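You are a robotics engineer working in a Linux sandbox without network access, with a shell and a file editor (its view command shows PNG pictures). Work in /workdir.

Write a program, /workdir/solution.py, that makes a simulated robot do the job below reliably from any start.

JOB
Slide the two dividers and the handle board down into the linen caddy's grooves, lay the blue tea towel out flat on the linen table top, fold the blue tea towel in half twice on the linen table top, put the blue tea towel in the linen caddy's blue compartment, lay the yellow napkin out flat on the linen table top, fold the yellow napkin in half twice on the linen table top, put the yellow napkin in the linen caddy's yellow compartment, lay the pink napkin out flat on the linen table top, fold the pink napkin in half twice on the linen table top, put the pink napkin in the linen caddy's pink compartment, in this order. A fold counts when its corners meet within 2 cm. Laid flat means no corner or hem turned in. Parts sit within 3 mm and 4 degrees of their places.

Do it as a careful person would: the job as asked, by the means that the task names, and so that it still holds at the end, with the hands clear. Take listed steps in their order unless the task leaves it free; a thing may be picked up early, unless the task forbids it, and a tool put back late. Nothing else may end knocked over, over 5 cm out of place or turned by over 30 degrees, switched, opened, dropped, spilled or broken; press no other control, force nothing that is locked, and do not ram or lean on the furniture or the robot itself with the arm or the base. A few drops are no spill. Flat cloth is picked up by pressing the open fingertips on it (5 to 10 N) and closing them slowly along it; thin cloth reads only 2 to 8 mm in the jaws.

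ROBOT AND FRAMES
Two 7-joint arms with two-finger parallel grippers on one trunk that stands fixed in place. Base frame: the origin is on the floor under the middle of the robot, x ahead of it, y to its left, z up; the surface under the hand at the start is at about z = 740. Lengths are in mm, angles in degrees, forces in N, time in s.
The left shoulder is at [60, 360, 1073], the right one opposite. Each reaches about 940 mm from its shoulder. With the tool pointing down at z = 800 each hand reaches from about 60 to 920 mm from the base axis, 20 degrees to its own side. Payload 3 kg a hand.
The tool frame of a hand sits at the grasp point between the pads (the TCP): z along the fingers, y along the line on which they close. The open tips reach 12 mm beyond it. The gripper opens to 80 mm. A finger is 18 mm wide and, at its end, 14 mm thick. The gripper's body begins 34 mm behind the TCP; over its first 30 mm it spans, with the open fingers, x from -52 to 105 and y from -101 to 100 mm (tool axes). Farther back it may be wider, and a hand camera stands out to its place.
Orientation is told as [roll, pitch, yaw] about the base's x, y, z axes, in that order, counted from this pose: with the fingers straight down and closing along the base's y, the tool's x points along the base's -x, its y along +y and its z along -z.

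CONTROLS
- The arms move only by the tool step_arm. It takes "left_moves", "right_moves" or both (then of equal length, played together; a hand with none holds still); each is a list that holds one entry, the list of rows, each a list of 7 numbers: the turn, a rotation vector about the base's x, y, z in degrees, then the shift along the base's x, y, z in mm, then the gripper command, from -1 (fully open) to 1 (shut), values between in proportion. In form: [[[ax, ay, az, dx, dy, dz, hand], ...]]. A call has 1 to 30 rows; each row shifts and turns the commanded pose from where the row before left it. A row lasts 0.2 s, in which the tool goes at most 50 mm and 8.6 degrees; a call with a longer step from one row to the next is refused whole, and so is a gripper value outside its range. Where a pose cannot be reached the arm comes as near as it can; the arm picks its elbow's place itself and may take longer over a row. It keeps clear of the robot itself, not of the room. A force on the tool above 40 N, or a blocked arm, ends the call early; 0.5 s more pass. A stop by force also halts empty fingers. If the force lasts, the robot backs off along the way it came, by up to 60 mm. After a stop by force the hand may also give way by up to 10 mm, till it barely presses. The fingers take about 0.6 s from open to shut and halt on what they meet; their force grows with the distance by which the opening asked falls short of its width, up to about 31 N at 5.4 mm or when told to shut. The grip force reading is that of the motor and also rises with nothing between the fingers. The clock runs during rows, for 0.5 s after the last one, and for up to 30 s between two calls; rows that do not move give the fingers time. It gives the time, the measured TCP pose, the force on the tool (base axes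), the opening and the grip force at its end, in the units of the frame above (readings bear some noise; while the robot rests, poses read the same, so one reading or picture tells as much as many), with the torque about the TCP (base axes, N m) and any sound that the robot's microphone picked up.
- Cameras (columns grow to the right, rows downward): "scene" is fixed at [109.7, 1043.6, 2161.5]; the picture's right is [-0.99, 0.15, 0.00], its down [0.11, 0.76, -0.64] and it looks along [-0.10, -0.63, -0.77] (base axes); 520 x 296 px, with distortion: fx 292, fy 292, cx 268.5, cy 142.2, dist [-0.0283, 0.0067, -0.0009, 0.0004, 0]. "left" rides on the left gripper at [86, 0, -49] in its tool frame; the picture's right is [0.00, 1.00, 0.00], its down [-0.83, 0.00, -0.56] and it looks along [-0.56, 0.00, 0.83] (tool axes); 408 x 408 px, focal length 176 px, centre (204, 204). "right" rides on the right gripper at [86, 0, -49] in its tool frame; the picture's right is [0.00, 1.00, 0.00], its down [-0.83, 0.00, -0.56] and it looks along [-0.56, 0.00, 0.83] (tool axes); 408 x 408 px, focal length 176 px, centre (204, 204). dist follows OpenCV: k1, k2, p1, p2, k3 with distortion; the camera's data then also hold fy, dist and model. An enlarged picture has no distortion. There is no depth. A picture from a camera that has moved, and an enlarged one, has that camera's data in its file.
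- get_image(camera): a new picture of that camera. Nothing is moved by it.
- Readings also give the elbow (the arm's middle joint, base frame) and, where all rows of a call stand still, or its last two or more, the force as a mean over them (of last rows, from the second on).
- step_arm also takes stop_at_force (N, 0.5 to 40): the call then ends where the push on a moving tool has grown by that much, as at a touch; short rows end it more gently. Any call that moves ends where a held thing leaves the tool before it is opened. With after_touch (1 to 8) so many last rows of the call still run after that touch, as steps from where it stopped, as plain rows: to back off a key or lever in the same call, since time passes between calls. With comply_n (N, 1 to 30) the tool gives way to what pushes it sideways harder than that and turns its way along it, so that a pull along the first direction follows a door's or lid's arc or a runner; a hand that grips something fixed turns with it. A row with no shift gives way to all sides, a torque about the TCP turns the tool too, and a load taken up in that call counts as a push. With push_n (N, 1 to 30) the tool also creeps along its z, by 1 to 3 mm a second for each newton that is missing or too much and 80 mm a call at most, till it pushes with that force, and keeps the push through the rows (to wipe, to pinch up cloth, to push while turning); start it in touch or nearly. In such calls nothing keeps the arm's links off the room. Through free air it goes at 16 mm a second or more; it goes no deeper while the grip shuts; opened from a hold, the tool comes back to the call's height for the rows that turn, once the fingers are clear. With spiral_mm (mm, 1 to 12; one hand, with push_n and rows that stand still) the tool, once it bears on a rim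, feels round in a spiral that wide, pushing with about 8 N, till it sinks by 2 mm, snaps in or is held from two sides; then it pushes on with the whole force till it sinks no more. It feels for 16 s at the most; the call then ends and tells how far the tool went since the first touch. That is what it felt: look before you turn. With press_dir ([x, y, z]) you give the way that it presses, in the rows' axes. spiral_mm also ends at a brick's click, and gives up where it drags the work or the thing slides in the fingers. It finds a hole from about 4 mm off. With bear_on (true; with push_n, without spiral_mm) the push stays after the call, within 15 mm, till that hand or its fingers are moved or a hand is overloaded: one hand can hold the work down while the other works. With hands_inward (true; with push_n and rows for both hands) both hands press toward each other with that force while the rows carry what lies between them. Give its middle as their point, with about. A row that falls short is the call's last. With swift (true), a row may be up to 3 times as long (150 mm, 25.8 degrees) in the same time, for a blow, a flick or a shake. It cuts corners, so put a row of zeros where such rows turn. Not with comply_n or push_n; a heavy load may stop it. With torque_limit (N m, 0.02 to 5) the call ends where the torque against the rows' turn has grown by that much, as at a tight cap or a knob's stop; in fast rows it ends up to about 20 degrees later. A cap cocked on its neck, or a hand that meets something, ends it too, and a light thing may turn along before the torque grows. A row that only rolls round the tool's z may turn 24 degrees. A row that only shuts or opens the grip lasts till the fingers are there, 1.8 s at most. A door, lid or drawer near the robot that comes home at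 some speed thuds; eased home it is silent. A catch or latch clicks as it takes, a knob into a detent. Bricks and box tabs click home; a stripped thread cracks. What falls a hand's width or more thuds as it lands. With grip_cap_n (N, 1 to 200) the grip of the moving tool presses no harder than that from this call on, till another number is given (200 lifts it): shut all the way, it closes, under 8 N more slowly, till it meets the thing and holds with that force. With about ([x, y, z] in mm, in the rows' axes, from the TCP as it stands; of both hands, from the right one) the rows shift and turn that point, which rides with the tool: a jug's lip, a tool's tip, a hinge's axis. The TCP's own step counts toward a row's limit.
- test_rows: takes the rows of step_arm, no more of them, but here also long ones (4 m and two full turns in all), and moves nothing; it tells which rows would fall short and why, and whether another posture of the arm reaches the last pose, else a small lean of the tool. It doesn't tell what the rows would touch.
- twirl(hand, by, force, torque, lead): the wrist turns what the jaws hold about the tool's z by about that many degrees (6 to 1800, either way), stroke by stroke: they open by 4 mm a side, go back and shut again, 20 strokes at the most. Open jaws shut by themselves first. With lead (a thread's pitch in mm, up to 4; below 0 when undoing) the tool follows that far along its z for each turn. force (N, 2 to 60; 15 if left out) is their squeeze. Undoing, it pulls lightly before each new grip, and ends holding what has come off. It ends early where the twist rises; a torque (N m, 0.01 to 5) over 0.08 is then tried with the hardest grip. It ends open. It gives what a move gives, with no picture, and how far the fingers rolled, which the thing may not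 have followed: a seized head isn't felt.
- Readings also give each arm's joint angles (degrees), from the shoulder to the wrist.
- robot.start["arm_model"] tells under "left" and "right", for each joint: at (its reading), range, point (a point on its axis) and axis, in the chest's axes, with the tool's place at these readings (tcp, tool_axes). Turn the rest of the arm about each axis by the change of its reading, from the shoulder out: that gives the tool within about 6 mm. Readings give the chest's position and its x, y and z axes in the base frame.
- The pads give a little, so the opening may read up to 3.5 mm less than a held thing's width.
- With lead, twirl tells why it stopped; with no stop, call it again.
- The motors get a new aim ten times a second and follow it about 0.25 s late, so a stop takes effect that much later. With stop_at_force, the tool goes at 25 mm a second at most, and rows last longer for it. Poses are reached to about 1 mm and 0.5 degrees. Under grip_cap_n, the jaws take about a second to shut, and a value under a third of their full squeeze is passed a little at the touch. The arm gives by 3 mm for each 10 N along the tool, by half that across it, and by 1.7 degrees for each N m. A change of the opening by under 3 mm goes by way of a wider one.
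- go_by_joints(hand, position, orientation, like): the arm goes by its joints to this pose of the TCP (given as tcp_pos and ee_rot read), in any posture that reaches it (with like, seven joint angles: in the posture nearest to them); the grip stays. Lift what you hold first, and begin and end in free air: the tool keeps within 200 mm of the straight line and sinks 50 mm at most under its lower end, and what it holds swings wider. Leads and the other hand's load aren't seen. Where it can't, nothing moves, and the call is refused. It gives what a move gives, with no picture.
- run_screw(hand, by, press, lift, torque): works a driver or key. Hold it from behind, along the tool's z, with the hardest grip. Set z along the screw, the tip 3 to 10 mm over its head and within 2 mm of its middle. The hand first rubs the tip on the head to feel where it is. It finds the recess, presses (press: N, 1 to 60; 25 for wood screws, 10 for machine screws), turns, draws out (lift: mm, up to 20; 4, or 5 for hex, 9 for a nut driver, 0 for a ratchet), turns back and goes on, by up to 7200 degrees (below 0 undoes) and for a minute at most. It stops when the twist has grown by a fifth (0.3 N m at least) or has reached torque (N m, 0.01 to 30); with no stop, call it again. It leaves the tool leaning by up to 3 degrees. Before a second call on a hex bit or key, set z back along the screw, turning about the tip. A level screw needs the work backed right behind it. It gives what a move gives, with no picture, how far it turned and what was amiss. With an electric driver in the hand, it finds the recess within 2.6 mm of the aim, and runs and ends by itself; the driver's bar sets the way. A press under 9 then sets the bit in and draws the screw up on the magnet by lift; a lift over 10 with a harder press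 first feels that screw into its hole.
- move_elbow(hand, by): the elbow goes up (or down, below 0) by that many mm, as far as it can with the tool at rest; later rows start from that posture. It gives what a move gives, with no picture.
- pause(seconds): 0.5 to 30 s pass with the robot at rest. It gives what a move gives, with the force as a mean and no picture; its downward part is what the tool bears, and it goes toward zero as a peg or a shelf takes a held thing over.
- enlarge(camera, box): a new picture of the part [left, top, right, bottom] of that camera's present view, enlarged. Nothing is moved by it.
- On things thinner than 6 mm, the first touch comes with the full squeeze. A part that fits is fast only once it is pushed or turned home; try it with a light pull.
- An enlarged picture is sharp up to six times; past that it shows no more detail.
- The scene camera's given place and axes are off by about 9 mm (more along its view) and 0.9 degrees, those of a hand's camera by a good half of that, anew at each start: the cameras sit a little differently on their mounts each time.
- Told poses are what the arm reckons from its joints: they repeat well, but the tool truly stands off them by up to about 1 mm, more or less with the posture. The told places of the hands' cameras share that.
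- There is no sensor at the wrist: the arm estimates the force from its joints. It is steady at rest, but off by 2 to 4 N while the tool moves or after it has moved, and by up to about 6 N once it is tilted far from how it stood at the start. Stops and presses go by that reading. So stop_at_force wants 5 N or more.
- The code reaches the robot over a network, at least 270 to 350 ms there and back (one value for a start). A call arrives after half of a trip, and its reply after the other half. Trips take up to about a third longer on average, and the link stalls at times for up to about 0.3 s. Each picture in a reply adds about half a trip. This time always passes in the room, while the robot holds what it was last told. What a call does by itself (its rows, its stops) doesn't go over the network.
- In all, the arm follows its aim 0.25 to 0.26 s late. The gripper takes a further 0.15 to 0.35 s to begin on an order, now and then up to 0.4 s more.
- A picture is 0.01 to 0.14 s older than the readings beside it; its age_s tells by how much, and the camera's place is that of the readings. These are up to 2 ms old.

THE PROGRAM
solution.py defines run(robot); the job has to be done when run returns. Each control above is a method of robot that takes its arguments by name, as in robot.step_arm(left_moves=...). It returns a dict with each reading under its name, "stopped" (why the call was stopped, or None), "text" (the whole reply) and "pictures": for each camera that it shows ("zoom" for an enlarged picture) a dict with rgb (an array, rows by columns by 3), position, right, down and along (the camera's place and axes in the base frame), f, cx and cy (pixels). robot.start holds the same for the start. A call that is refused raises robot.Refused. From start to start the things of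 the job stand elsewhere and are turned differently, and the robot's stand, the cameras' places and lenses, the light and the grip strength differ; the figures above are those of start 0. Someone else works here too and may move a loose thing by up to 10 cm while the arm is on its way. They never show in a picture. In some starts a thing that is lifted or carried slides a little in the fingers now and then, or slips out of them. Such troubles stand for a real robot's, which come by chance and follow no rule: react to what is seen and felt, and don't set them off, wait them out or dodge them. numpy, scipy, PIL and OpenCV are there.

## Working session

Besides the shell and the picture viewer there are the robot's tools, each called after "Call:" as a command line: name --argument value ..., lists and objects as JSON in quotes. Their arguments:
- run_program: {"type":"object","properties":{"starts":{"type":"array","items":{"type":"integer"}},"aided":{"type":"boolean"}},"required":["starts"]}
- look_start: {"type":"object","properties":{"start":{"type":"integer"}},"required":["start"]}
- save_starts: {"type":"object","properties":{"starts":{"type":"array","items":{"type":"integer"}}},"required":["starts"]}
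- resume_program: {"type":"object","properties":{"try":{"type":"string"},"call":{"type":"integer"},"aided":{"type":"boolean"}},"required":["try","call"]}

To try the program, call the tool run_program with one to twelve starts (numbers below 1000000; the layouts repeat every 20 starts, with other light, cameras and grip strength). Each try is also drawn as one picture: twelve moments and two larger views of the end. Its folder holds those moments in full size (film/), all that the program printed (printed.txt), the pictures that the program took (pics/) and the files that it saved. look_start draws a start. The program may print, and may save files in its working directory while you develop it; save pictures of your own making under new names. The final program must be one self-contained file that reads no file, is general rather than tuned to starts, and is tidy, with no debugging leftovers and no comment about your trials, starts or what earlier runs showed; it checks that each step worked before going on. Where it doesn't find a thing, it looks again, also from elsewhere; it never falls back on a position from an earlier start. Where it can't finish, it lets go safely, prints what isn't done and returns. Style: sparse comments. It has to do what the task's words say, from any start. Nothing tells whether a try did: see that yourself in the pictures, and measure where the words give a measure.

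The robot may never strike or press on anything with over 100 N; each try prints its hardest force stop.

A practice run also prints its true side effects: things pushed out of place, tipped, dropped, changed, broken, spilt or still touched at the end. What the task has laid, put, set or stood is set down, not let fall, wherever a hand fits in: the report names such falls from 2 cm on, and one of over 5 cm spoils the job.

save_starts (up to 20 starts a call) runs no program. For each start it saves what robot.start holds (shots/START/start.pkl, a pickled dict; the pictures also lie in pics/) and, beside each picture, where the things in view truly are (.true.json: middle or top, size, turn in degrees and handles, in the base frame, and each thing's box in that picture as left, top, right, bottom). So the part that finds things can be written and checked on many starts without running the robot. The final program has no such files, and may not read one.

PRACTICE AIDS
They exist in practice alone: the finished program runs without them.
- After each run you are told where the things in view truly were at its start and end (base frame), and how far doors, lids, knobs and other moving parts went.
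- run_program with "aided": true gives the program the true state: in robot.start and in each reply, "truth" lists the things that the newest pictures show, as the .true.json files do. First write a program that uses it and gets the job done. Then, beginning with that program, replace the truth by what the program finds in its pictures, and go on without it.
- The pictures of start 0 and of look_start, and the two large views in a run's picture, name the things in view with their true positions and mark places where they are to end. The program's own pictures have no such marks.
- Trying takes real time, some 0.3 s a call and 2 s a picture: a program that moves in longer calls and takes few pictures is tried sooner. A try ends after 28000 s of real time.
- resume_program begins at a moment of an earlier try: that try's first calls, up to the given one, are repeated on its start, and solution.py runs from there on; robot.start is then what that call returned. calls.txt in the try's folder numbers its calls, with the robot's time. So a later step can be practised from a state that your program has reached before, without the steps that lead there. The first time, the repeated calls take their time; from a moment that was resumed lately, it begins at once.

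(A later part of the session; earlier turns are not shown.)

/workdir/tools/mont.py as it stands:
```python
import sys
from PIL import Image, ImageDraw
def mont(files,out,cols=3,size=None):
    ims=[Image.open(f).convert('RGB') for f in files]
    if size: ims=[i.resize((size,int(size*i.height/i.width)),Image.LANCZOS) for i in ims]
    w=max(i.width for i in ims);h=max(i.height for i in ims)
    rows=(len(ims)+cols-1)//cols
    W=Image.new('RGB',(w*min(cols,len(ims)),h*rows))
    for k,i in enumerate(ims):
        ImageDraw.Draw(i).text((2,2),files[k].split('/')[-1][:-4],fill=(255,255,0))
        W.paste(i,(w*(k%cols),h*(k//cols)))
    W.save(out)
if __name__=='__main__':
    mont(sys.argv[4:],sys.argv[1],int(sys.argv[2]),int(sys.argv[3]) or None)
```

```bash
cd /workdir; show() { awk -v a=$2 -v b=$3 '{t=$0; sub(/^\[ *[0-9]+ +/,"",t); split(t,u,"]"); if (u[1]+0>=a && u[1]+0<=b) print}' runs/071_start$1/log.txt | grep -E "FLAT|FOLD|far |clasped|top |under|low |STOW|route|station|STOP|REACH|peek" | cut -c7-200; }; for c in "288 930 1093" "290 975 1144" "281 577 761" "285 1511 1671" "289 1965 2125" "299 874 1035"; do echo "== $c"; show $c; done; ls runs/071_start*/s*under.png | wc -l; grep -h "no peek" runs/071*/log.txt
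```

```text
== 288 930 1093
 934] look 60 yellow area 1.02 open 0.99
 934] FLAT mid [501.  11.] f -0 d 255 w 252 [255. 253. 255. 252.] [-2. -4. -6. -0.] true [253, 254, 249, 247, 355, 354] [[-131, -123, 1], [122, -128, 3], [122, 126, 4], [-127, 124, 7]]
 976] look 61 yellow area 0.53 open 0.51
 976] FOLD True mid [475.  45.] f 0 d 257 w 130 excess [1. 4.] [1. 3.] [-3. -4. -2. -0.] true [251, 7, 251, 3, 252, 250] [[-129, -61, 1], [122, -64, 5], [123, -58, 1], [-128, -58, 1]]
 996]  station 38 [20.]
1011]  far 231 depth 257 true [[96, -58, 110], [224, -61, 5], [226, -55, 1], [57, -22, 84]]
1022] look 63 yellow area 0.27 open 0.27
1022] FOLD True mid [511.  24.] f 0 d 129 w 131 excess [1. 3.] [-3. -1. -5. -0.] true [11, 4, 21, 22, 15, 19] [[62, -65, 1], [51, -62, 2], [48, -59, 1], [53, -60, 21]]
1029]  route 0 0
1029]  route 0 -9
1047]  station 38 [20.]
1059]   clasped 3.4 [11, 9, 32, 29, 16, 25] [[-12, -64, 20], [-8, -54, 20], [-9, -50, 12], [10, -56, 37]]
1063]   top 3.0 [14, 16, 48, 37, 28, 36] [[18, -63, 195], [9, -53, 193], [-6, -50, 188], [39, -35, 184]]
1070]   under 68 [14, 17, 58, 51, 29, 48] [[-61, -18, 194], [-50, -9, 192], [-47, 7, 187], [-19, -43, 179]]
1084]   low 3.0 [14, 9, 33, 21, 23, 26] [[-61, -10, 61], [-50, -3, 55], [-48, 3, 48], [-51, -28, 60]]
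1092] STOW True out 0 1 3 [10, 5, 24, 24, 15, 24] [[-64, 66, 10], [-54, 65, 9], [-50, 62, 9], [-58, 60, 32]]
== 290 975 1144
 976] look 67 yellow area 1.04 open 1.0
 976] FLAT mid [600.   0.] f 0 d 257 w 255 [257. 255. 256. 256.] [-2. -4. -3. -4.] true [256, 250, 257, 253, 359, 359] [[-127, 127, 1], [129, 125, 1], [129, -125, 1], [-128, -126, 1]]
1021] look 68 yellow area 0.53 open 0.51
1021] FOLD True mid [575.  45.] f 0 d 257 w 130 excess [1. 3.] [1. 3.] [-4. -2. -2. -1.] true [255, 2, 255, 2, 256, 254] [[-128, -59, 1], [127, -61, 3], [128, -62, 4], [-127, -61, 2]]
1042]  station 38 [20.]
1058]  far 229 depth 257 true [[85, -60, 107], [229, -59, 3], [230, -60, 4], [119, -52, 100]]
1069] look 70 yellow area 0.27 open 0.27
1069] FOLD True mid [596.  21.] f -1 d 131 w 130 excess [3. 1.] [-4. -2. -4. -0.] true [6, 1, 3, 6, 4, 3] [[61, -64, 5], [62, -60, 1], [62, -61, 2], [65, -61, 2]]
1077]  route 0 0
1077]  route 0 -9
1096]  station 38 [20.]
1108]   clasped 3.1 [19, 1, 4, 17, 18, 5] [[-12, -61, 29], [-15, -62, 10], [-15, -63, 11], [-18, -64, 13]]
1113]   top 3.1 [68, 48, 3, 27, 26, 49] [[9, -63, 203], [-46, -26, 188], [-16, -62, 196], [-16, -64, 194]]
1120]   under 75 [69, 49, 2, 25, 25, 50] [[-65, -9, 202], [-26, 46, 188], [-63, 15, 195], [-65, 15, 194]]
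1134]   low 3.1 [70, 60, 4, 15, 16, 64] [[-61, 0, 66], [-23, 14, 9], [-62, 11, 55], [-65, 11, 57]]
1143] STOW True out 0 2 2 [37, 33, 7, 7, 12, 38] [[-62, 67, 23], [-31, 53, 9], [-62, 63, 12], [-66, 66, 17]]
== 281 577 761
 578] FLAT mid [416.  50.] f -1 d 258 w 394 [259. 394. 257. 393.] [-4. -3. -2. -2.] true [389, 256, 395, 255, 469, 467] [[-126, 196, 5], [-127, -193, 1], [129, -199, 1], [130, 197, 1]]
 627] FOLD True mid [426. 107.] f 1 d 260 w 201 excess [3. 4.] [2. 4.] [-4. -4. -2. -1.] true [6, 256, 6, 253, 259, 250] [[-129, -90, 1], [-127, -95, 3], [129, -100, 3], [123, -99, 1]]
 653]  station 25 [ 90. -50.]
 670]  far 231 depth 260 true [[91, -90, 109], [93, -95, 108], [230, -96, 3], [226, -95, 1]]
 682] FOLD True mid [444.  22.] f 0 d 133 w 203 excess [4. 2.] [-5. -2. -2. -3.] true [8, 4, 5, 9, 7, 9] [[62, -94, 9], [66, -98, 4], [62, -98, 3], [58, -97, 1]]
 690]  route 0 0
 708]  station 25 [20.]
 726]   clasped 8.2 [9, 4, 8, 17, 12, 11] [[-10, -64, 22], [-17, -66, 16], [-16, -64, 12], [-16, -58, 7]]
 730]   top 4.2 [58, 5, 13, 67, 59, 18] [[31, -54, 267], [-27, -60, 268], [-28, -56, 265], [-35, -47, 259]]
 738]   under 48 [61, 5, 16, 71, 62, 21] [[-53, -35, 266], [-62, 25, 267], [-58, 27, 265], [-46, 35, 257]]
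 752]   low 4.2 [14, 47, 12, 50, 53, 45] [[-66, -5, 48], [-69, 7, 42], [-32, 20, 16], [-38, 11, 10]]
 760] STOW True out 0 -9 -5 [5, 37, 16, 25, 37, 26] [[-64, 88, 14], [-65, 90, 9], [-28, 93, 9], [-40, 82, 9]]
== 285 1511 1671
1512] FLAT mid [550.  24.] f -14 d 255 w 255 [256. 256. 255. 255.] [-5. -4. -5. -7.] true [245, 249, 253, 246, 353, 349] [[-121, 125, 1], [124, 122, 9], [126, -127, 1], [-127, -121, 3]]
1553] FOLD True mid [523.  76.] f 0 d 258 w 129 excess [3. 2.] [3. 1.] [-5. -3. -1.  0.] true [248, 8, 252, 6, 252, 248] [[-125, -51, 6], [123, -60, 1], [127, -63, 7], [-125, -57, 7]]
1574]  station 38 [20.]
1590]  far 232 depth 258 true [[98, -51, 101], [227, -55, 1], [230, -57, 4], [100, -58, 101]]
1600] FOLD True mid [547.  23.] f 0 d 130 w 131 excess [2. 3.] [-4. -3. -4. -1.] true [4, 3, 4, 7, 5, 6] [[59, -57, 4], [57, -59, 1], [59, -61, 1], [62, -63, 2]]
1606]  route 0 0
1625]  station 38 [20.]
1637]   clasped 4.0 [18, 14, 6, 5, 5, 19] [[-12, -60, 16], [-14, -52, 1], [-16, -60, 12], [-16, -64, 16]]
1641]   top 3.4 [69, 65, 5, 4, 7, 70] [[14, -59, 195], [-35, -21, 165], [8, -61, 192], [12, -63, 195]]
1649]   under 85 [72, 67, 5, 4, 6, 72] [[-61, -11, 195], [-16, 36, 164], [-61, -6, 191], [-64, -9, 194]]
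1662]   low 3.4 [64, 63, 7, 7, 10, 68] [[-62, 1, 49], [-12, -9, 10], [-62, 9, 43], [-67, 6, 47]]
1670] STOW True out 0 1 3 [61, 61, 4, 4, 5, 64] [[-61, 62, 14], [-13, 25, 10], [-61, 62, 9], [-64, 63, 11]]
== 289 1965 2125
1966] look 92 yellow area 1.02 open 0.98
1966] FLAT mid [402.  78.] f -0 d 254 w 253 [256. 254. 253. 252.] [-3. -2. -3. -4.] true [253, 252, 246, 256, 353, 359] [[128, -123, 1], [126, 129, 1], [-126, 121, 1], [-128, -125, 4]]
2012] look 93 yellow area 0.52 open 0.51
2012] FOLD True mid [373. 120.] f -0 d 255 w 128 excess [-1.  1.] [-1.  4.] [-4. -2. -1.  2.] true [4, 253, 6, 255, 254, 254] [[128, -60, 2], [127, -56, 1], [-126, -55, 1], [-127, -59, 5]]
2034]  station 20 [21.]
2051]  far 211 depth 255 true [[215, -54, 2], [214, -52, 1], [62, -42, 78], [60, -41, 86]]
2060] look 95 yellow area 0.26 open 0.27
2060] FOLD True mid [376.  26.] f 0 d 127 w 131 excess [2. 5.] [-5. -4. -2. -1.] true [1, 64, 19, 61, 65, 60] [[67, -59, 1], [66, -58, 1], [2, -61, 5], [10, -63, 22]]
2066]  route 0 0
2066]  route 0 -9
2084]  station 20 [21.]
2097]   clasped 4.5 [3, 68, 13, 63, 69, 63] [[-11, -87, 5], [-10, -85, 3], [-5, -27, 39], [-10, -38, 45]]
2101]   top 3.4 [100, 119, 13, 35, 38, 114] [[7, -86, 174], [-59, -17, 145], [40, -70, 183], [38, -71, 170]]
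2106]   no peek [272. 187. 960.]
2115]   low 3.1 [13, 19, 4, 6, 8, 17] [[-79, -6, 54], [-77, -3, 42], [-80, -3, 61], [-82, -3, 58]]
2124] STOW True out 40 5 6 [6, 14, 2, 7, 7, 13] [[-77, 45, 35], [-77, 43, 29], [-75, 49, 41], [-77, 48, 41]]
== 299 874 1035
 875] look 48 yellow area 1.03 open 0.97
 875] FLAT mid [502.  -4.] f 1 d 257 w 253 [257. 250. 256. 256.] [-2. -4. -4. -6.] true [247, 253, 249, 249, 352, 354] [[-122, 123, 13], [-126, -124, 5], [127, -126, 1], [127, 123, 4]]
 917] look 49 yellow area 0.53 open 0.51
 917] FOLD True mid [476.  45.] f -0 d 260 w 130 excess [1. 4.] [1. 5.] [-1. -4. -2. -1.] true [9, 252, 6, 252, 253, 251] [[-129, -56, 1], [-127, -62, 7], [125, -64, 1], [123, -58, 1]]
 938]  station 38 [20.]
 953]  far 236 depth 260 true [[65, -41, 103], [89, -60, 106], [230, -60, 1], [230, -55, 1]]
 963] look 51 yellow area 0.27 open 0.26
 963] FOLD True mid [506.  21.] f -1 d 130 w 130 excess [1. 1.] [-3. -2. -5. -0.] true [18, 12, 5, 17, 18, 14] [[61, -53, 16], [65, -62, 1], [53, -60, 2], [53, -55, 1]]
 970]  route 0 0
 970]  route 0 -9
 988]  station 38 [20.]
1000]   clasped 4.9 [21, 12, 9, 24, 17, 15] [[2, -64, 21], [-14, -65, 8], [-9, -55, 11], [-8, -52, 3]]
1004]   top 3.4 [18, 16, 28, 53, 27, 44] [[29, -54, 189], [15, -65, 194], [2, -56, 191], [-23, -46, 184]]
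1011]   under 56 [18, 15, 29, 53, 26, 44] [[-54, -29, 190], [-65, -15, 194], [-56, -3, 192], [-45, 23, 185]]
1026]   low 3.4 [25, 12, 11, 30, 22, 19] [[-60, -14, 53], [-66, 10, 53], [-55, 7, 50], [-51, 12, 41]]
1034] STOW True out 0 2 3 [19, 11, 4, 19, 17, 15] [[-63, 57, 25], [-68, 66, 9], [-57, 63, 10], [-54, 61, 9]]
30
[5744 2106]   no peek [272. 187. 960.]
```

```bash
cd /workdir; python3 tools/mont.py view/a.png 5 330 runs/071_start290/s075_under.png runs/071_start285/s085_under.png runs/071_start281/s048_under.png runs/071_start288/s068_under.png runs/071_start299/s056_under.png $(ls runs/071_start298/s*under.png) $(ls runs/071_start296/s*under.png | head -2) runs/071_start290/s074_top.png runs/071_start285/s084_top.png runs/071_start281/s047_top.png runs/071_start288/s067_top.png $(ls runs/071_start298/s*top.png | head -1); for s in 286 288 291 292 294 296 298 299 289 290 281 285; do grep -E "clasped|  top " runs/071_start$s/log.txt | awk -F'[][]' '{printf "%s %s | ", $3, $4} END {print ""}'; done
```

```text
   clasped 5.5  6, 12, 10, 24, 15, 21 |    top 4.6  7, 10, 19, 31, 12, 27 |    clasped 3.2  6, 16, 3, 12, 12, 15 |    top 3.2  7, 51, 42, 11, 52, 14 | 
   clasped 4.9  6, 5, 15, 21, 9, 17 |    top 4.2  23, 11, 23, 49, 34, 30 |    clasped 3.4  11, 9, 32, 29, 16, 25 |    top 3.0  14, 16, 48, 37, 28, 36 |    clasped 3.2  9, 5, 5, 12, 10, 6 |    top 3.2  39, 8, 4, 42, 42, 9 | 
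   clasped 5.5  8, 4, 7, 16, 10, 10 |    top 4.4  42, 8, 10, 52, 46, 18 |    clasped 4.4  5, 13, 17, 18, 13, 15 |    top 3.1  42, 69, 28, 14, 35, 41 | 
   clasped 5.0  4, 18, 17, 7, 16, 10 |    top 4.3  12, 32, 6, 19, 22, 29 |    clasped 3.1  13, 5, 13, 8, 11, 15 |    top 3.1  25, 11, 17, 4, 15, 26 |    clasped 3.3  21, 14, 7, 10, 15, 18 |    top 3.1  35, 12, 13, 31, 37, 17 | 
   clasped 4.6  11, 11, 15, 31, 21, 21 |    top 4.4  34, 10, 34, 61, 39, 34 |    clasped 3.9  3, 20, 6, 16, 19, 17 |    top 3.0  38, 49, 9, 14, 19, 48 |    clasped 4.1  2, 9, 6, 17, 11, 14 |    top 3.0  35, 8, 5, 39, 39, 13 | 
   clasped 5.2  21, 30, 4, 9, 12, 28 |    top 4.2  16, 67, 7, 55, 58, 65 |    clasped 4.8  7, 15, 8, 1, 9, 8 |    top 3.2  52, 61, 12, 1, 13, 51 |    clasped 3.2  20, 10, 13, 4, 12, 21 |    top 3.2  36, 28, 14, 3, 13, 36 | 
   clasped 5.5  8, 19, 4, 10, 14, 16 |    top 4.1  5, 59, 18, 44, 57, 46 |    clasped 4.4  12, 2, 9, 8, 12, 9 |    top 3.2  47, 35, 8, 12, 16, 38 |    clasped 4.6  11, 7, 8, 14, 18, 5 |    top 3.2  19, 14, 7, 25, 28, 11 | 
   clasped 4.9  3, 6, 14, 17, 8, 14 |    top 4.6  5, 8, 34, 39, 12, 38 |    clasped 4.9  21, 12, 9, 24, 17, 15 |    top 3.4  18, 16, 28, 53, 27, 44 |    clasped 4.6  19, 7, 10, 6, 12, 17 |    top 3.0  69, 58, 15, 1, 15, 69 | 
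   clasped 4.2  6, 6, 16, 21, 11, 18 |    top 4.2  19, 9, 13, 28, 25, 15 |    clasped 4.5  3, 68, 13, 63, 69, 63 |    top 3.4  100, 119, 13, 35, 38, 114 | 
   clasped 4.5  19, 7, 5, 23, 21, 12 |    top 4.2  14, 8, 8, 20, 16, 15 |    clasped 3.1  19, 1, 4, 17, 18, 5 |    top 3.1  68, 48, 3, 27, 26, 49 |    clasped 3.4  19, 6, 7, 14, 16, 7 |    top 3.4  26, 4, 7, 23, 26, 7 | 
   clasped 8.2  9, 4, 8, 17, 12, 11 |    top 4.2  58, 5, 13, 67, 59, 18 | 
   clasped 5.3  9, 16, 3, 9, 10, 13 |    top 4.7  34, 41, 8, 7, 12, 37 |    clasped 4.7  10, 4, 10, 3, 10, 11 |    top 3.4  16, 10, 24, 4, 23, 17 |    clasped 4.0  18, 14, 6, 5, 5, 19 |    top 3.4  69, 65, 5, 4, 7, 70 | 
```

View /workdir/view/a.png

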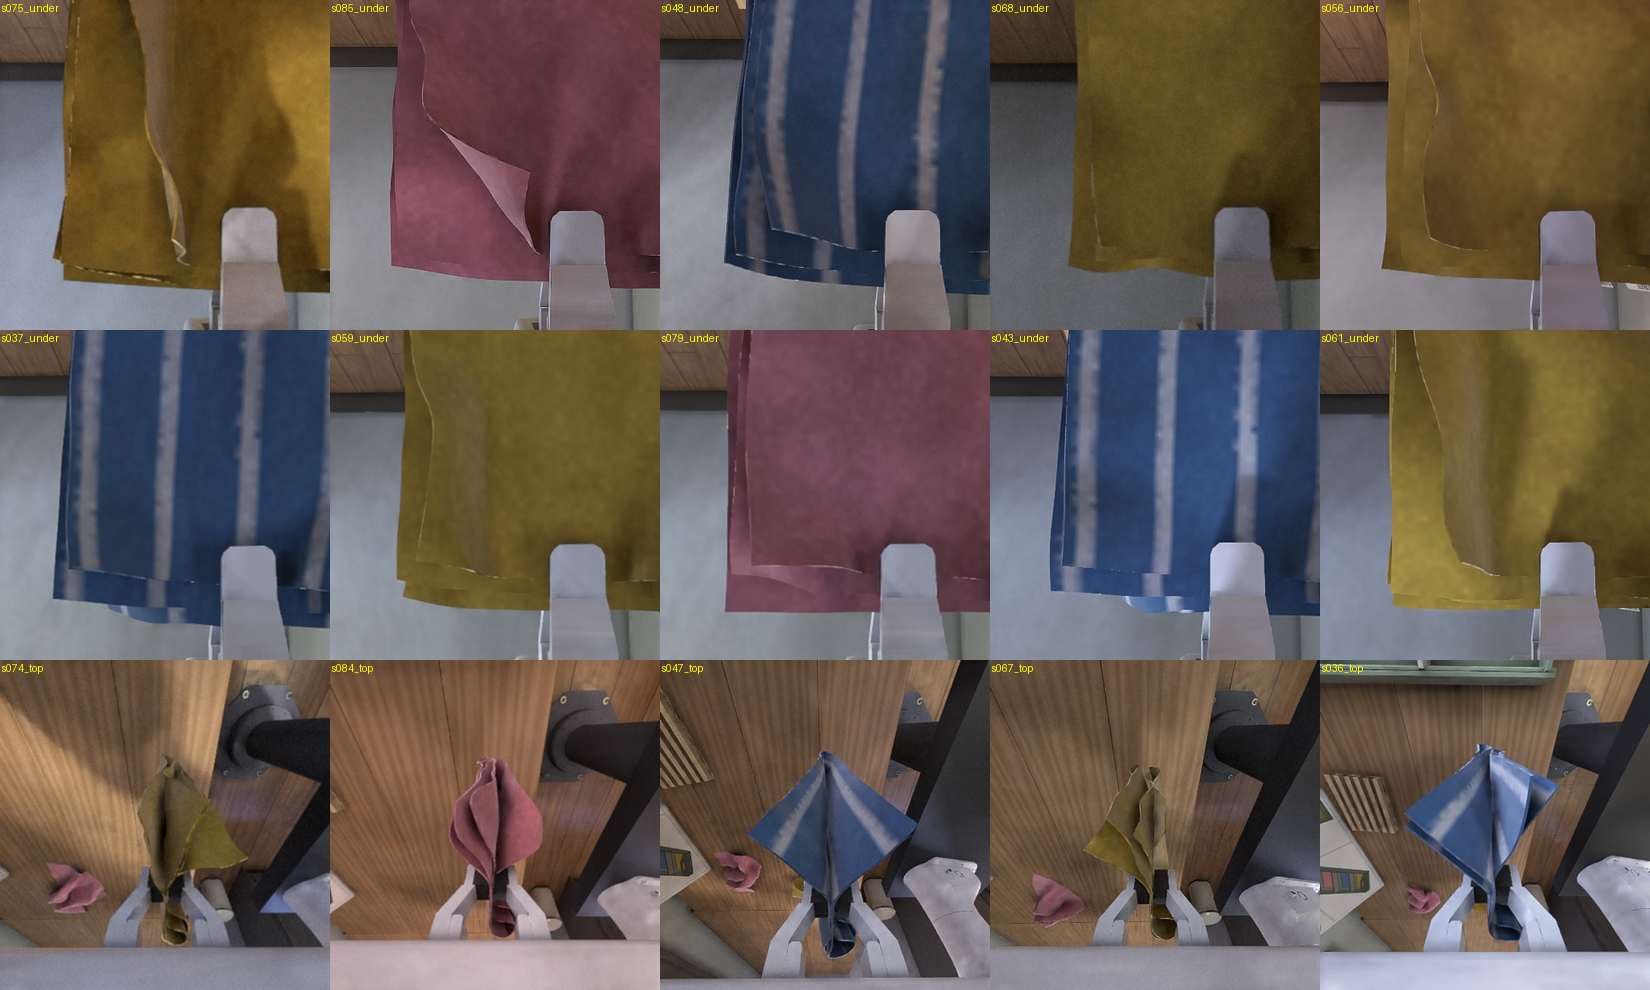

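```bash
cd /workdir; for s in 281 291 294 299 285 298 292 296; do echo "== $s"; grep -A1 "not flat" runs/071_start$s/log.txt | grep -v "^--" | awk '/not flat/{p=$0; next} {print p " >> " $NF}' | sed -e 's/not flat mid//' | awk '{print}' | grep -vE " d 2[0-3][0-9] | w 2[0-3][0-9] | w 3[0-7][0-9] " | sed -E 's/true \[[^]]*\]//' | cut -c7-190; done; grep -h "STOP" runs/071*/log.txt | cut -c13-110 | sed -E 's/[0-9]+/N/g' | sort | uniq -c | sort -rn | head
```

```text
== 281
1782]  [449.   2.] f 1 d 256 w 252 [256. 249. 257. 256.] [ -4. -21.  -4.  -7.]  [[129, 118, 1], [98, -97, 1], [-127, -125, 3], [-125, 123, 1]] >> turn_out
1799]  [481. -29.] f 2 d 253 w 254 [254. 253. 253. 255.] [ -4. -20.  -4.  -7.]  [[127, 119, 1], [98, -100, 1], [-126, -124, 3], [-125, 123, 1]] >> OK
1974]  [396.   3.] f -0 d 245 w 253 [243. 252. 247. 254.] [ -1. -21.  -5.  -2.]  [[120, 123, 2], [91, -98, 1], [-136, -127, -3], [-134, 124, -1]] >> turn_out
1990]  [427. -32.] f -1 d 256 w 253 [257. 252. 256. 255.] [ -2. -20.  -4.  -5.]  [[126, 121, 2], [98, -100, 1], [-128, -129, 2], [-127, 123, 1]] >> no
2042]  [422.  -3.] f 0 d 257 w 253 [257. 253. 256. 253.] [ -3. -23.  -1.  -5.]  [[-127, -126, 7], [101, -103, 15], [127, 126, 5], [-128, 121, 1]] >> turn_out
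2059]  [442. -22.] f 0 d 254 w 254 [253. 254. 255. 254.] [ -3. -15.  -1.  -5.]  [[-125, -127, 7], [111, -115, 21], [128, 126, 4], [-127, 122, 1]] >> turn_out
2076]  [462. -41.] f -0 d 254 w 255 [253. 254. 255. 255.] [ -2. -15.  -1.  -5.]  [[-125, -127, 7], [113, -115, 21], [127, 127, 4], [-127, 121, 1]] >> OK
2165]  [429. -23.] f -20 d 253 w 252 [248. 247. 258. 258.] [-11. -19.  -6.  -3.]  [[-127, -130, 5], [92, -118, 1], [128, 126, 5], [-126, 121, 4]] >> turn_out
2183]  [406. -34.] f -20 d 247 w 249 [233. 242. 261. 256.] [-23. -19.  -5.  -6.]  [[-124, -126, -24], [84, -117, 1], [128, 122, 5], [-126, 122, 3]] >> turn_out
2195]  [406. -34.] f -20 d 247 w 249 [233. 243. 260. 256.] [-24. -19.  -5.  -5.]  [[-124, -126, -24], [84, -117, 1], [128, 122, 5], [-126, 122, 3]] >> OK
== 291
 622]  [506. -23.] f -5 d 250 w 383 [239. 372. 261. 395.] [-8. -3. -3. -6.]  [[133, 190, 1], [121, -178, 1], [-128, -200, -7], [-121, 192, 1]] >> turn_out
 640]  [497. -38.] f -6 d 242 w 389 [218. 384. 267. 396.] [ -5.  -3.  -3. -12.]  [[131, 192, 1], [114, -190, 1], [-120, -196, -26], [-123, 195, 1]] >> turn_out
1437]  [549.  -3.] f 1 d 255 w 251 [253. 252. 258. 251.] [ -2. -13.  -5.  -3.]  [[-122, -128, 4], [-125, 125, 3], [129, 127, 1], [116, -110, 1]] >> turn_out
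1454]  [570. -21.] f 4 d 254 w 253 [252. 254. 255. 253.] [ -2. -11.  -4.  -2.]  [[-121, -128, 3], [-124, 126, 3], [128, 126, 1], [117, -113, 1]] >> OK
1573]  [506. -23.] f -2 d 255 w 255 [255. 254. 255. 255.] [ -3. -10.  -5.  -3.]  [[-123, -130, 2], [-125, 126, 1], [128, 127, 1], [119, -114, 1]] >> tuck
1623]  [519.  -2.] f -0 d 258 w 254 [259. 254. 257. 254.] [-13.  -4.  -2.  -4.]  [[131, -128, 1], [128, 127, 1], [-128, 124, 4], [-112, -116, 7]] >> turn_out
== 294
 976]  [549.   9.] f -2 d 256 w 248 [254. 246. 258. 251.] [ -3. -20.  -8.  -2.]  [[-128, -125, 1], [-126, 123, 1], [122, 125, 9], [100, -97, 10]] >> turn_out
 992]  [564.  -7.] f -1 d 255 w 253 [255. 252. 254. 253.] [ -2. -15.  -5.  -3.]  [[-127, -126, 1], [-126, 125, 1], [123, 124, 10], [111, -105, 15]] >> OK
1634]  [519. -13.] f -0 d 257 w 252 [256. 251. 257. 253.] [  0.  -5. -10.  -7.]  [[-125, 124, 1], [-125, -123, 10], [129, -121, 1], [114, 117, 14]] >> turn_out
1652]  [539.   6.] f 1 d 255 w 254 [253. 255. 256. 253.] [ -1.  -3. -10.  -7.]  [[-125, 123, 1], [-125, -124, 10], [127, -124, 1], [114, 117, 15]] >> turn_out
1669]  [517.  27.] f 2 d 253 w 253 [251. 251. 255. 256.] [-1. -5. -9. -4.]  [[-127, 128, 1], [-124, -123, 10], [127, -122, 1], [112, 116, 15]] >> OK
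== 299
1369]  [445.  -4.] f 0 d 240 w 253 [238. 253. 242. 254.] [ -2. -24.  -5.  -1.]  [[121, 127, 1], [-127, 124, -9], [-131, -124, 4], [85, -99, 19]] >> turn_out
1386]  [454. -23.] f 2 d 255 w 254 [253. 253. 256. 256.] [ -5. -15.  -5.  -8.]  [[128, 126, 1], [-119, 126, 1], [-123, -125, 4], [108, -115, 26]] >> turn_out
1403]  [484. -48.] f 4 d 254 w 254 [254. 253. 255. 256.] [ -5. -17.  -4.  -8.]  [[127, 126, 1], [-120, 126, 1], [-123, -125, 3], [105, -114, 26]] >> turn_out
1420]  [458. -29.] f 5 d 254 w 254 [252. 251. 257. 258.] [ -4. -17.  -5.  -5.]  [[128, 125, 1], [-125, 127, 0], [-122, -126, 2], [106, -114, 26]] >> OK
== 285
 355]  [567. 111.] f 0 d 361 w 253 [355. 253. 366. 253.] [-6. -2. -3. -3.]  [[139, -119, 12], [-176, -125, 1], [-179, 128, 1], [151, 123, 11]] >> OK
 924]  [571.  15.] f 6 d 245 w 252 [239. 249. 251. 256.] [-4. -6.  1. -4.]  [[124, -118, 1], [-115, -128, 1], [-122, 129, 1], [129, 126, 1]] >> no
1492]  [531.  13.] f -14 d 257 w 254 [258. 253. 256. 254.] [ -5.  -5. -10.  -7.]  [[-123, 125, 1], [118, 116, 9], [126, -127, 1], [-127, -120, 3]] >> turn_out
== 298
1370]  [503.  70.] f 0 d 257 w 254 [255. 252. 259. 257.] [ -3. -12.  -5.  -5.]  [[127, 121, 2], [114, -111, 22], [-126, -130, 1], [-127, 123, 1]] >> turn_out
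== 292
 366]  [577.  -3.] f 3 d 360 w 256 [349. 256. 371. 256.] [-1. -7. -6. -6.]  [[130, -119, 7], [-179, -129, 6], [-179, 124, 1], [146, 123, 10]] >> OK
 406]  [573.   9.] f -1 d 364 w 257 [363. 256. 364. 258.] [-2. -1. -2. -3.]  [[-182, -129, 4], [142, -125, 7], [151, 125, 8], [-182, 127, 2]] >> OK
 875]  [601.  27.] f 3 d 251 w 392 [258. 387. 244. 398.] [ -3.  -5. -14.  -2.]  [[-125, -195, 10], [-120, 198, 14], [99, 187, 1], [127, -189, 8]] >> OK
1340]  [551.  -1.] f 1 d 254 w 254 [256. 253. 253. 254.] [-4. -1. -7. -4.]  [[-126, 125, 2], [125, 118, 1], [128, -129, 1], [-130, -124, 1]] >> turn_out
== 296
 405]  [571.  46.] f 0 d 363 w 255 [363. 256. 364. 254.] [-4.  3.  2. -3.]  [[-182, 128, 1], [147, 124, 13], [144, -125, 22], [-178, -125, 1]] >> OK
     19 STOP stopped in row N (right hand): the held thing left the tool; the commanded pose is now the ['
     15 STOP stopped in row N (left hand): the held thing left the tool; the commanded pose is now the  ['
      5 STOP stopped in row N (left hand): the force on the tool passed its limit at N N (the readings ['
      3 STOP stopped in row N (right hand): the force on the tool passed its limit at N N (the reading ['
      2 STOP stopped in row N (right hand): the held thing left the tool; the commanded pose is now th ['
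      1 STOP stopped in row N (left hand): the arm was blocked (arm near the robot's body); the command ['
      1 STOP stopped in row N (left hand): the arm was blocked (arm near the other arm); the commanded  ['
```

```bash
cd /workdir; sed -n '/LANE blue/,/FLAT/p' runs/071_start286/log.txt | grep -vE "grasp.* no$|not flat" | cut -c7-150 | head -75; cd runs/071_start286; python3 ../../tools/mont.py ../../view/a.png 10 180 $(ls v*.png | head -40)
```

```text
 244] LANE blue -84 right -366 front 328
 248] look 25 blue area 0.41 open 0.41
 252]  grasp 0.23 249   OK
 264] STOP stopped in row 6 (left hand): the held thing left the tool; the commanded pose is now the  ['left_moves', 'right_moves', 'push_n'] 
 266]  pinch True [('l', 3.2, -70, 757), ('r', 3.0, 109, 759)] [(6, 754.6), (8, 754.9)]
 266]  spread
 273]  taut 277 [3.0, 3.0]
 291] look 27 blue area 0.75 open 0.75
 291]  grasp 0.8 259  edge OK
 311]  pinch True [('l', 2.5, -99, 755), ('r', 2.7, 80, 755)] [(7, 754.1), (6, 754.5)]
 311]  spread
 316]  taut 242 [2.5, 2.7]
 333] look 28 blue area 0.65 open 0.63
 333]  grasp 0.67 217  edge OK
 348]  pinch True [('l', 2.5, -87, 754), ('r', 2.7, 92, 754)] [(6, 754.4), (7, 754.6)]
 348]  spread
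 354]  taut 202 [2.5, 2.7]
 368] look 29 blue area 0.65 open 0.64
 368]  grasp 0.8 216  edge OK
 388]  pinch True [('l', 2.5, -90, 756), ('r', 2.9, 89, 754)] [(8, 755.3), (6, 754.4)]
 388]  spread
 397]  put_down
 405]  taut None [26.0, 25.8]
 408] look 30 blue area 0.21 open 0.21
 408]  grasp 0.07 230   OK
 414] REACH left  (row 16: the arm is stretched; short by 3.0 mm and 0.0 degrees) [571.0, -234.2, 862.9]
 426] STOP stopped in row 6 (right hand): the held thing left the tool; the commanded pose is now the ['left_moves', 'right_moves', 'push_n'] 
 428]  pinch True [('l', 3.4, -176, 759), ('r', 4.4, 3, 757)] [(5, 756.8), (14, 754.6)]
 428]  spread
 435]  taut 207 [3.4, 3.6]
 453] look 32 blue area 0.23 open 0.23
 456]  grasp 0.04 238   OK
 470] STOP stopped in row 4 (right hand): the held thing left the tool; the commanded pose is now the ['left_moves', 'right_moves', 'push_n'] 
 471]  pinch False [('l', 0.0, -74, 760), ('r', 2.5, 105, 765)] [(6, 757.8), (8, 760.6)]
 480] look 33 blue area 0.24 open 0.24
 480]  trail
 498] STOP stopped in row 1 (left hand): the held thing left the tool; the commanded pose is now the  ['left_moves'] 
 499]  pinch True [('l', 1.7, -143, 759)] [(6, 758.3)]
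 516] look 34 blue area 0.30 open 0.3
 516]  grasp 0.15 302   OK
 540]  pinch True [('l', 3.0, -45, 756), ('r', 2.1, 104, 757)] [(6, 755.4), (6, 757.0)]
 540]  spread
 548]  taut 353 [3.0, 2.1]
 563] look 36 blue area 0.68 open 0.68
 563]  grasp 0.05 207  edge OK
 582]  pinch True [('l', 7.8, -89, 758), ('r', 4.0, 150, 756)] [(6, 755.6), (5, 755.7)]
 582]  spread
 590]  taut 218 [3.0, 3.8]
 608] look 38 blue area 0.46 open 0.46
 608]  grasp 0.71 244  edge OK
 624]  pinch True [('l', 2.3, -69, 755), ('r', 2.5, 50, 756)] [(8, 754.3), (6, 755.1)]
 624]  spread
 630]  taut 231 [2.3, 2.5]
 646] look 39 blue area 0.59 open 0.58
 646]  grasp 0.72 163  edge OK
 664]  pinch True [('l', 2.3, -93, 755), ('r', 2.7, 86, 755)] [(8, 754.4), (6, 754.6)]
 664]  spread
 671]  taut 138 [2.3, 2.7]
 686] look 40 blue area 0.55 open 0.53
 688]  grasp 0.21 361   OK
 708]  pinch False [('l', 8.0, -47, 758), ('r', 0.0, 132, 755)] [(7, 755.8), (9, 754.7)]
 715] look 41 blue area 0.53 open 0.52
 715]  grasp 0.25 280   OK
 728] STOP stopped in row 6 (left hand): the held thing left the tool; the commanded pose is now the  ['left_moves', 'right_moves', 'push_n'] 
 732]  pinch True [('l', 6.7, -78, 760), ('r', 2.7, 101, 757)] [(6, 756.2), (7, 754.6)]
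 732]  spread
 738]  taut 309 [6.5, 2.7]
 752] look 42 blue area 0.50 open 0.5
 752]  trail
 771]  pinch True [('r', 2.9, 118, 755)] [(13, 754.1)]
 784] look 43 blue area 0.38 open 0.37
 784]  grasp 0.11 350   OK
 805]  pinch False [('l', 2.5, -80, 756), ('r', 0.0, 99, 755)] [(7, 755.1), (7, 754.7)]
 817] look 44 blue area 0.39 open 0.39
 817]  grasp 0.19 134  edge OK
```

View /workdir/view/a.png

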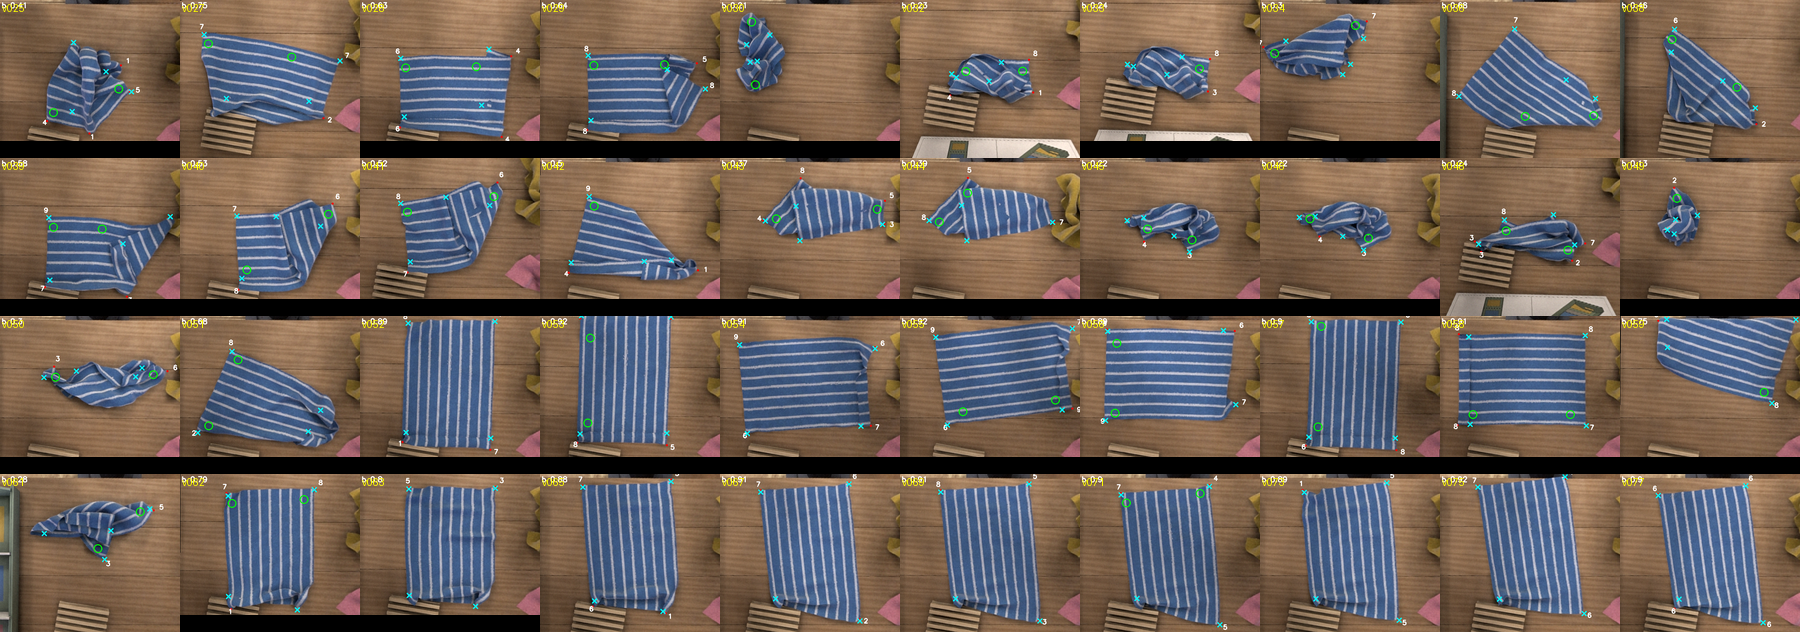

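```bash
cd /workdir; wc -l src/*.py; cat tools/build.sh; cat tools/b.sh; cat src/e_run.py
```

```text
   228 src/a_core.py
   248 src/b_view.py
   174 src/c1_caddy.py
   568 src/c2_boards.py
   738 src/d_cloth.py
    19 src/e_run.py
  1975 total
#!/bin/sh
# build.sh [experiment file]: the sources, plus the debug hooks and an experiment if given
cd /workdir
if [ -n "$1" ]; then cat src/*.py exp/dbg.py "$1" > solution.py; else cat src/*.py > solution.py; fi
python3 -m py_compile solution.py
#!/bin/sh
cd /workdir; cat src/*.py exp/dbg.py "$@" > solution.py; python3 -m py_compile solution.py


def run(robot):
    arms = Arms(robot)
    eyes = Eyes(robot, arms)
    to_do = [f'fit the {board.name}' for board in BOARDS] + [f'lay out, fold and stow the {cloth.name}' for cloth in CLOTHS]
    try:
        table = Table(arms, eyes)
        fitter = Fitter(arms, eyes, table)
        for board in BOARDS:
            fitter.fit(board)
            del to_do[0]
        fitter.restore_holder()
        for cloth in CLOTHS:
            Linen(cloth, arms, eyes, table, fitter.obstacles).put_away()
            del to_do[0]
    except (Failed, robot.Refused) as reason:
        print(f'Stopped: {reason}. Not done: {"; ".join(to_do)}.')
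    arms.release()
```

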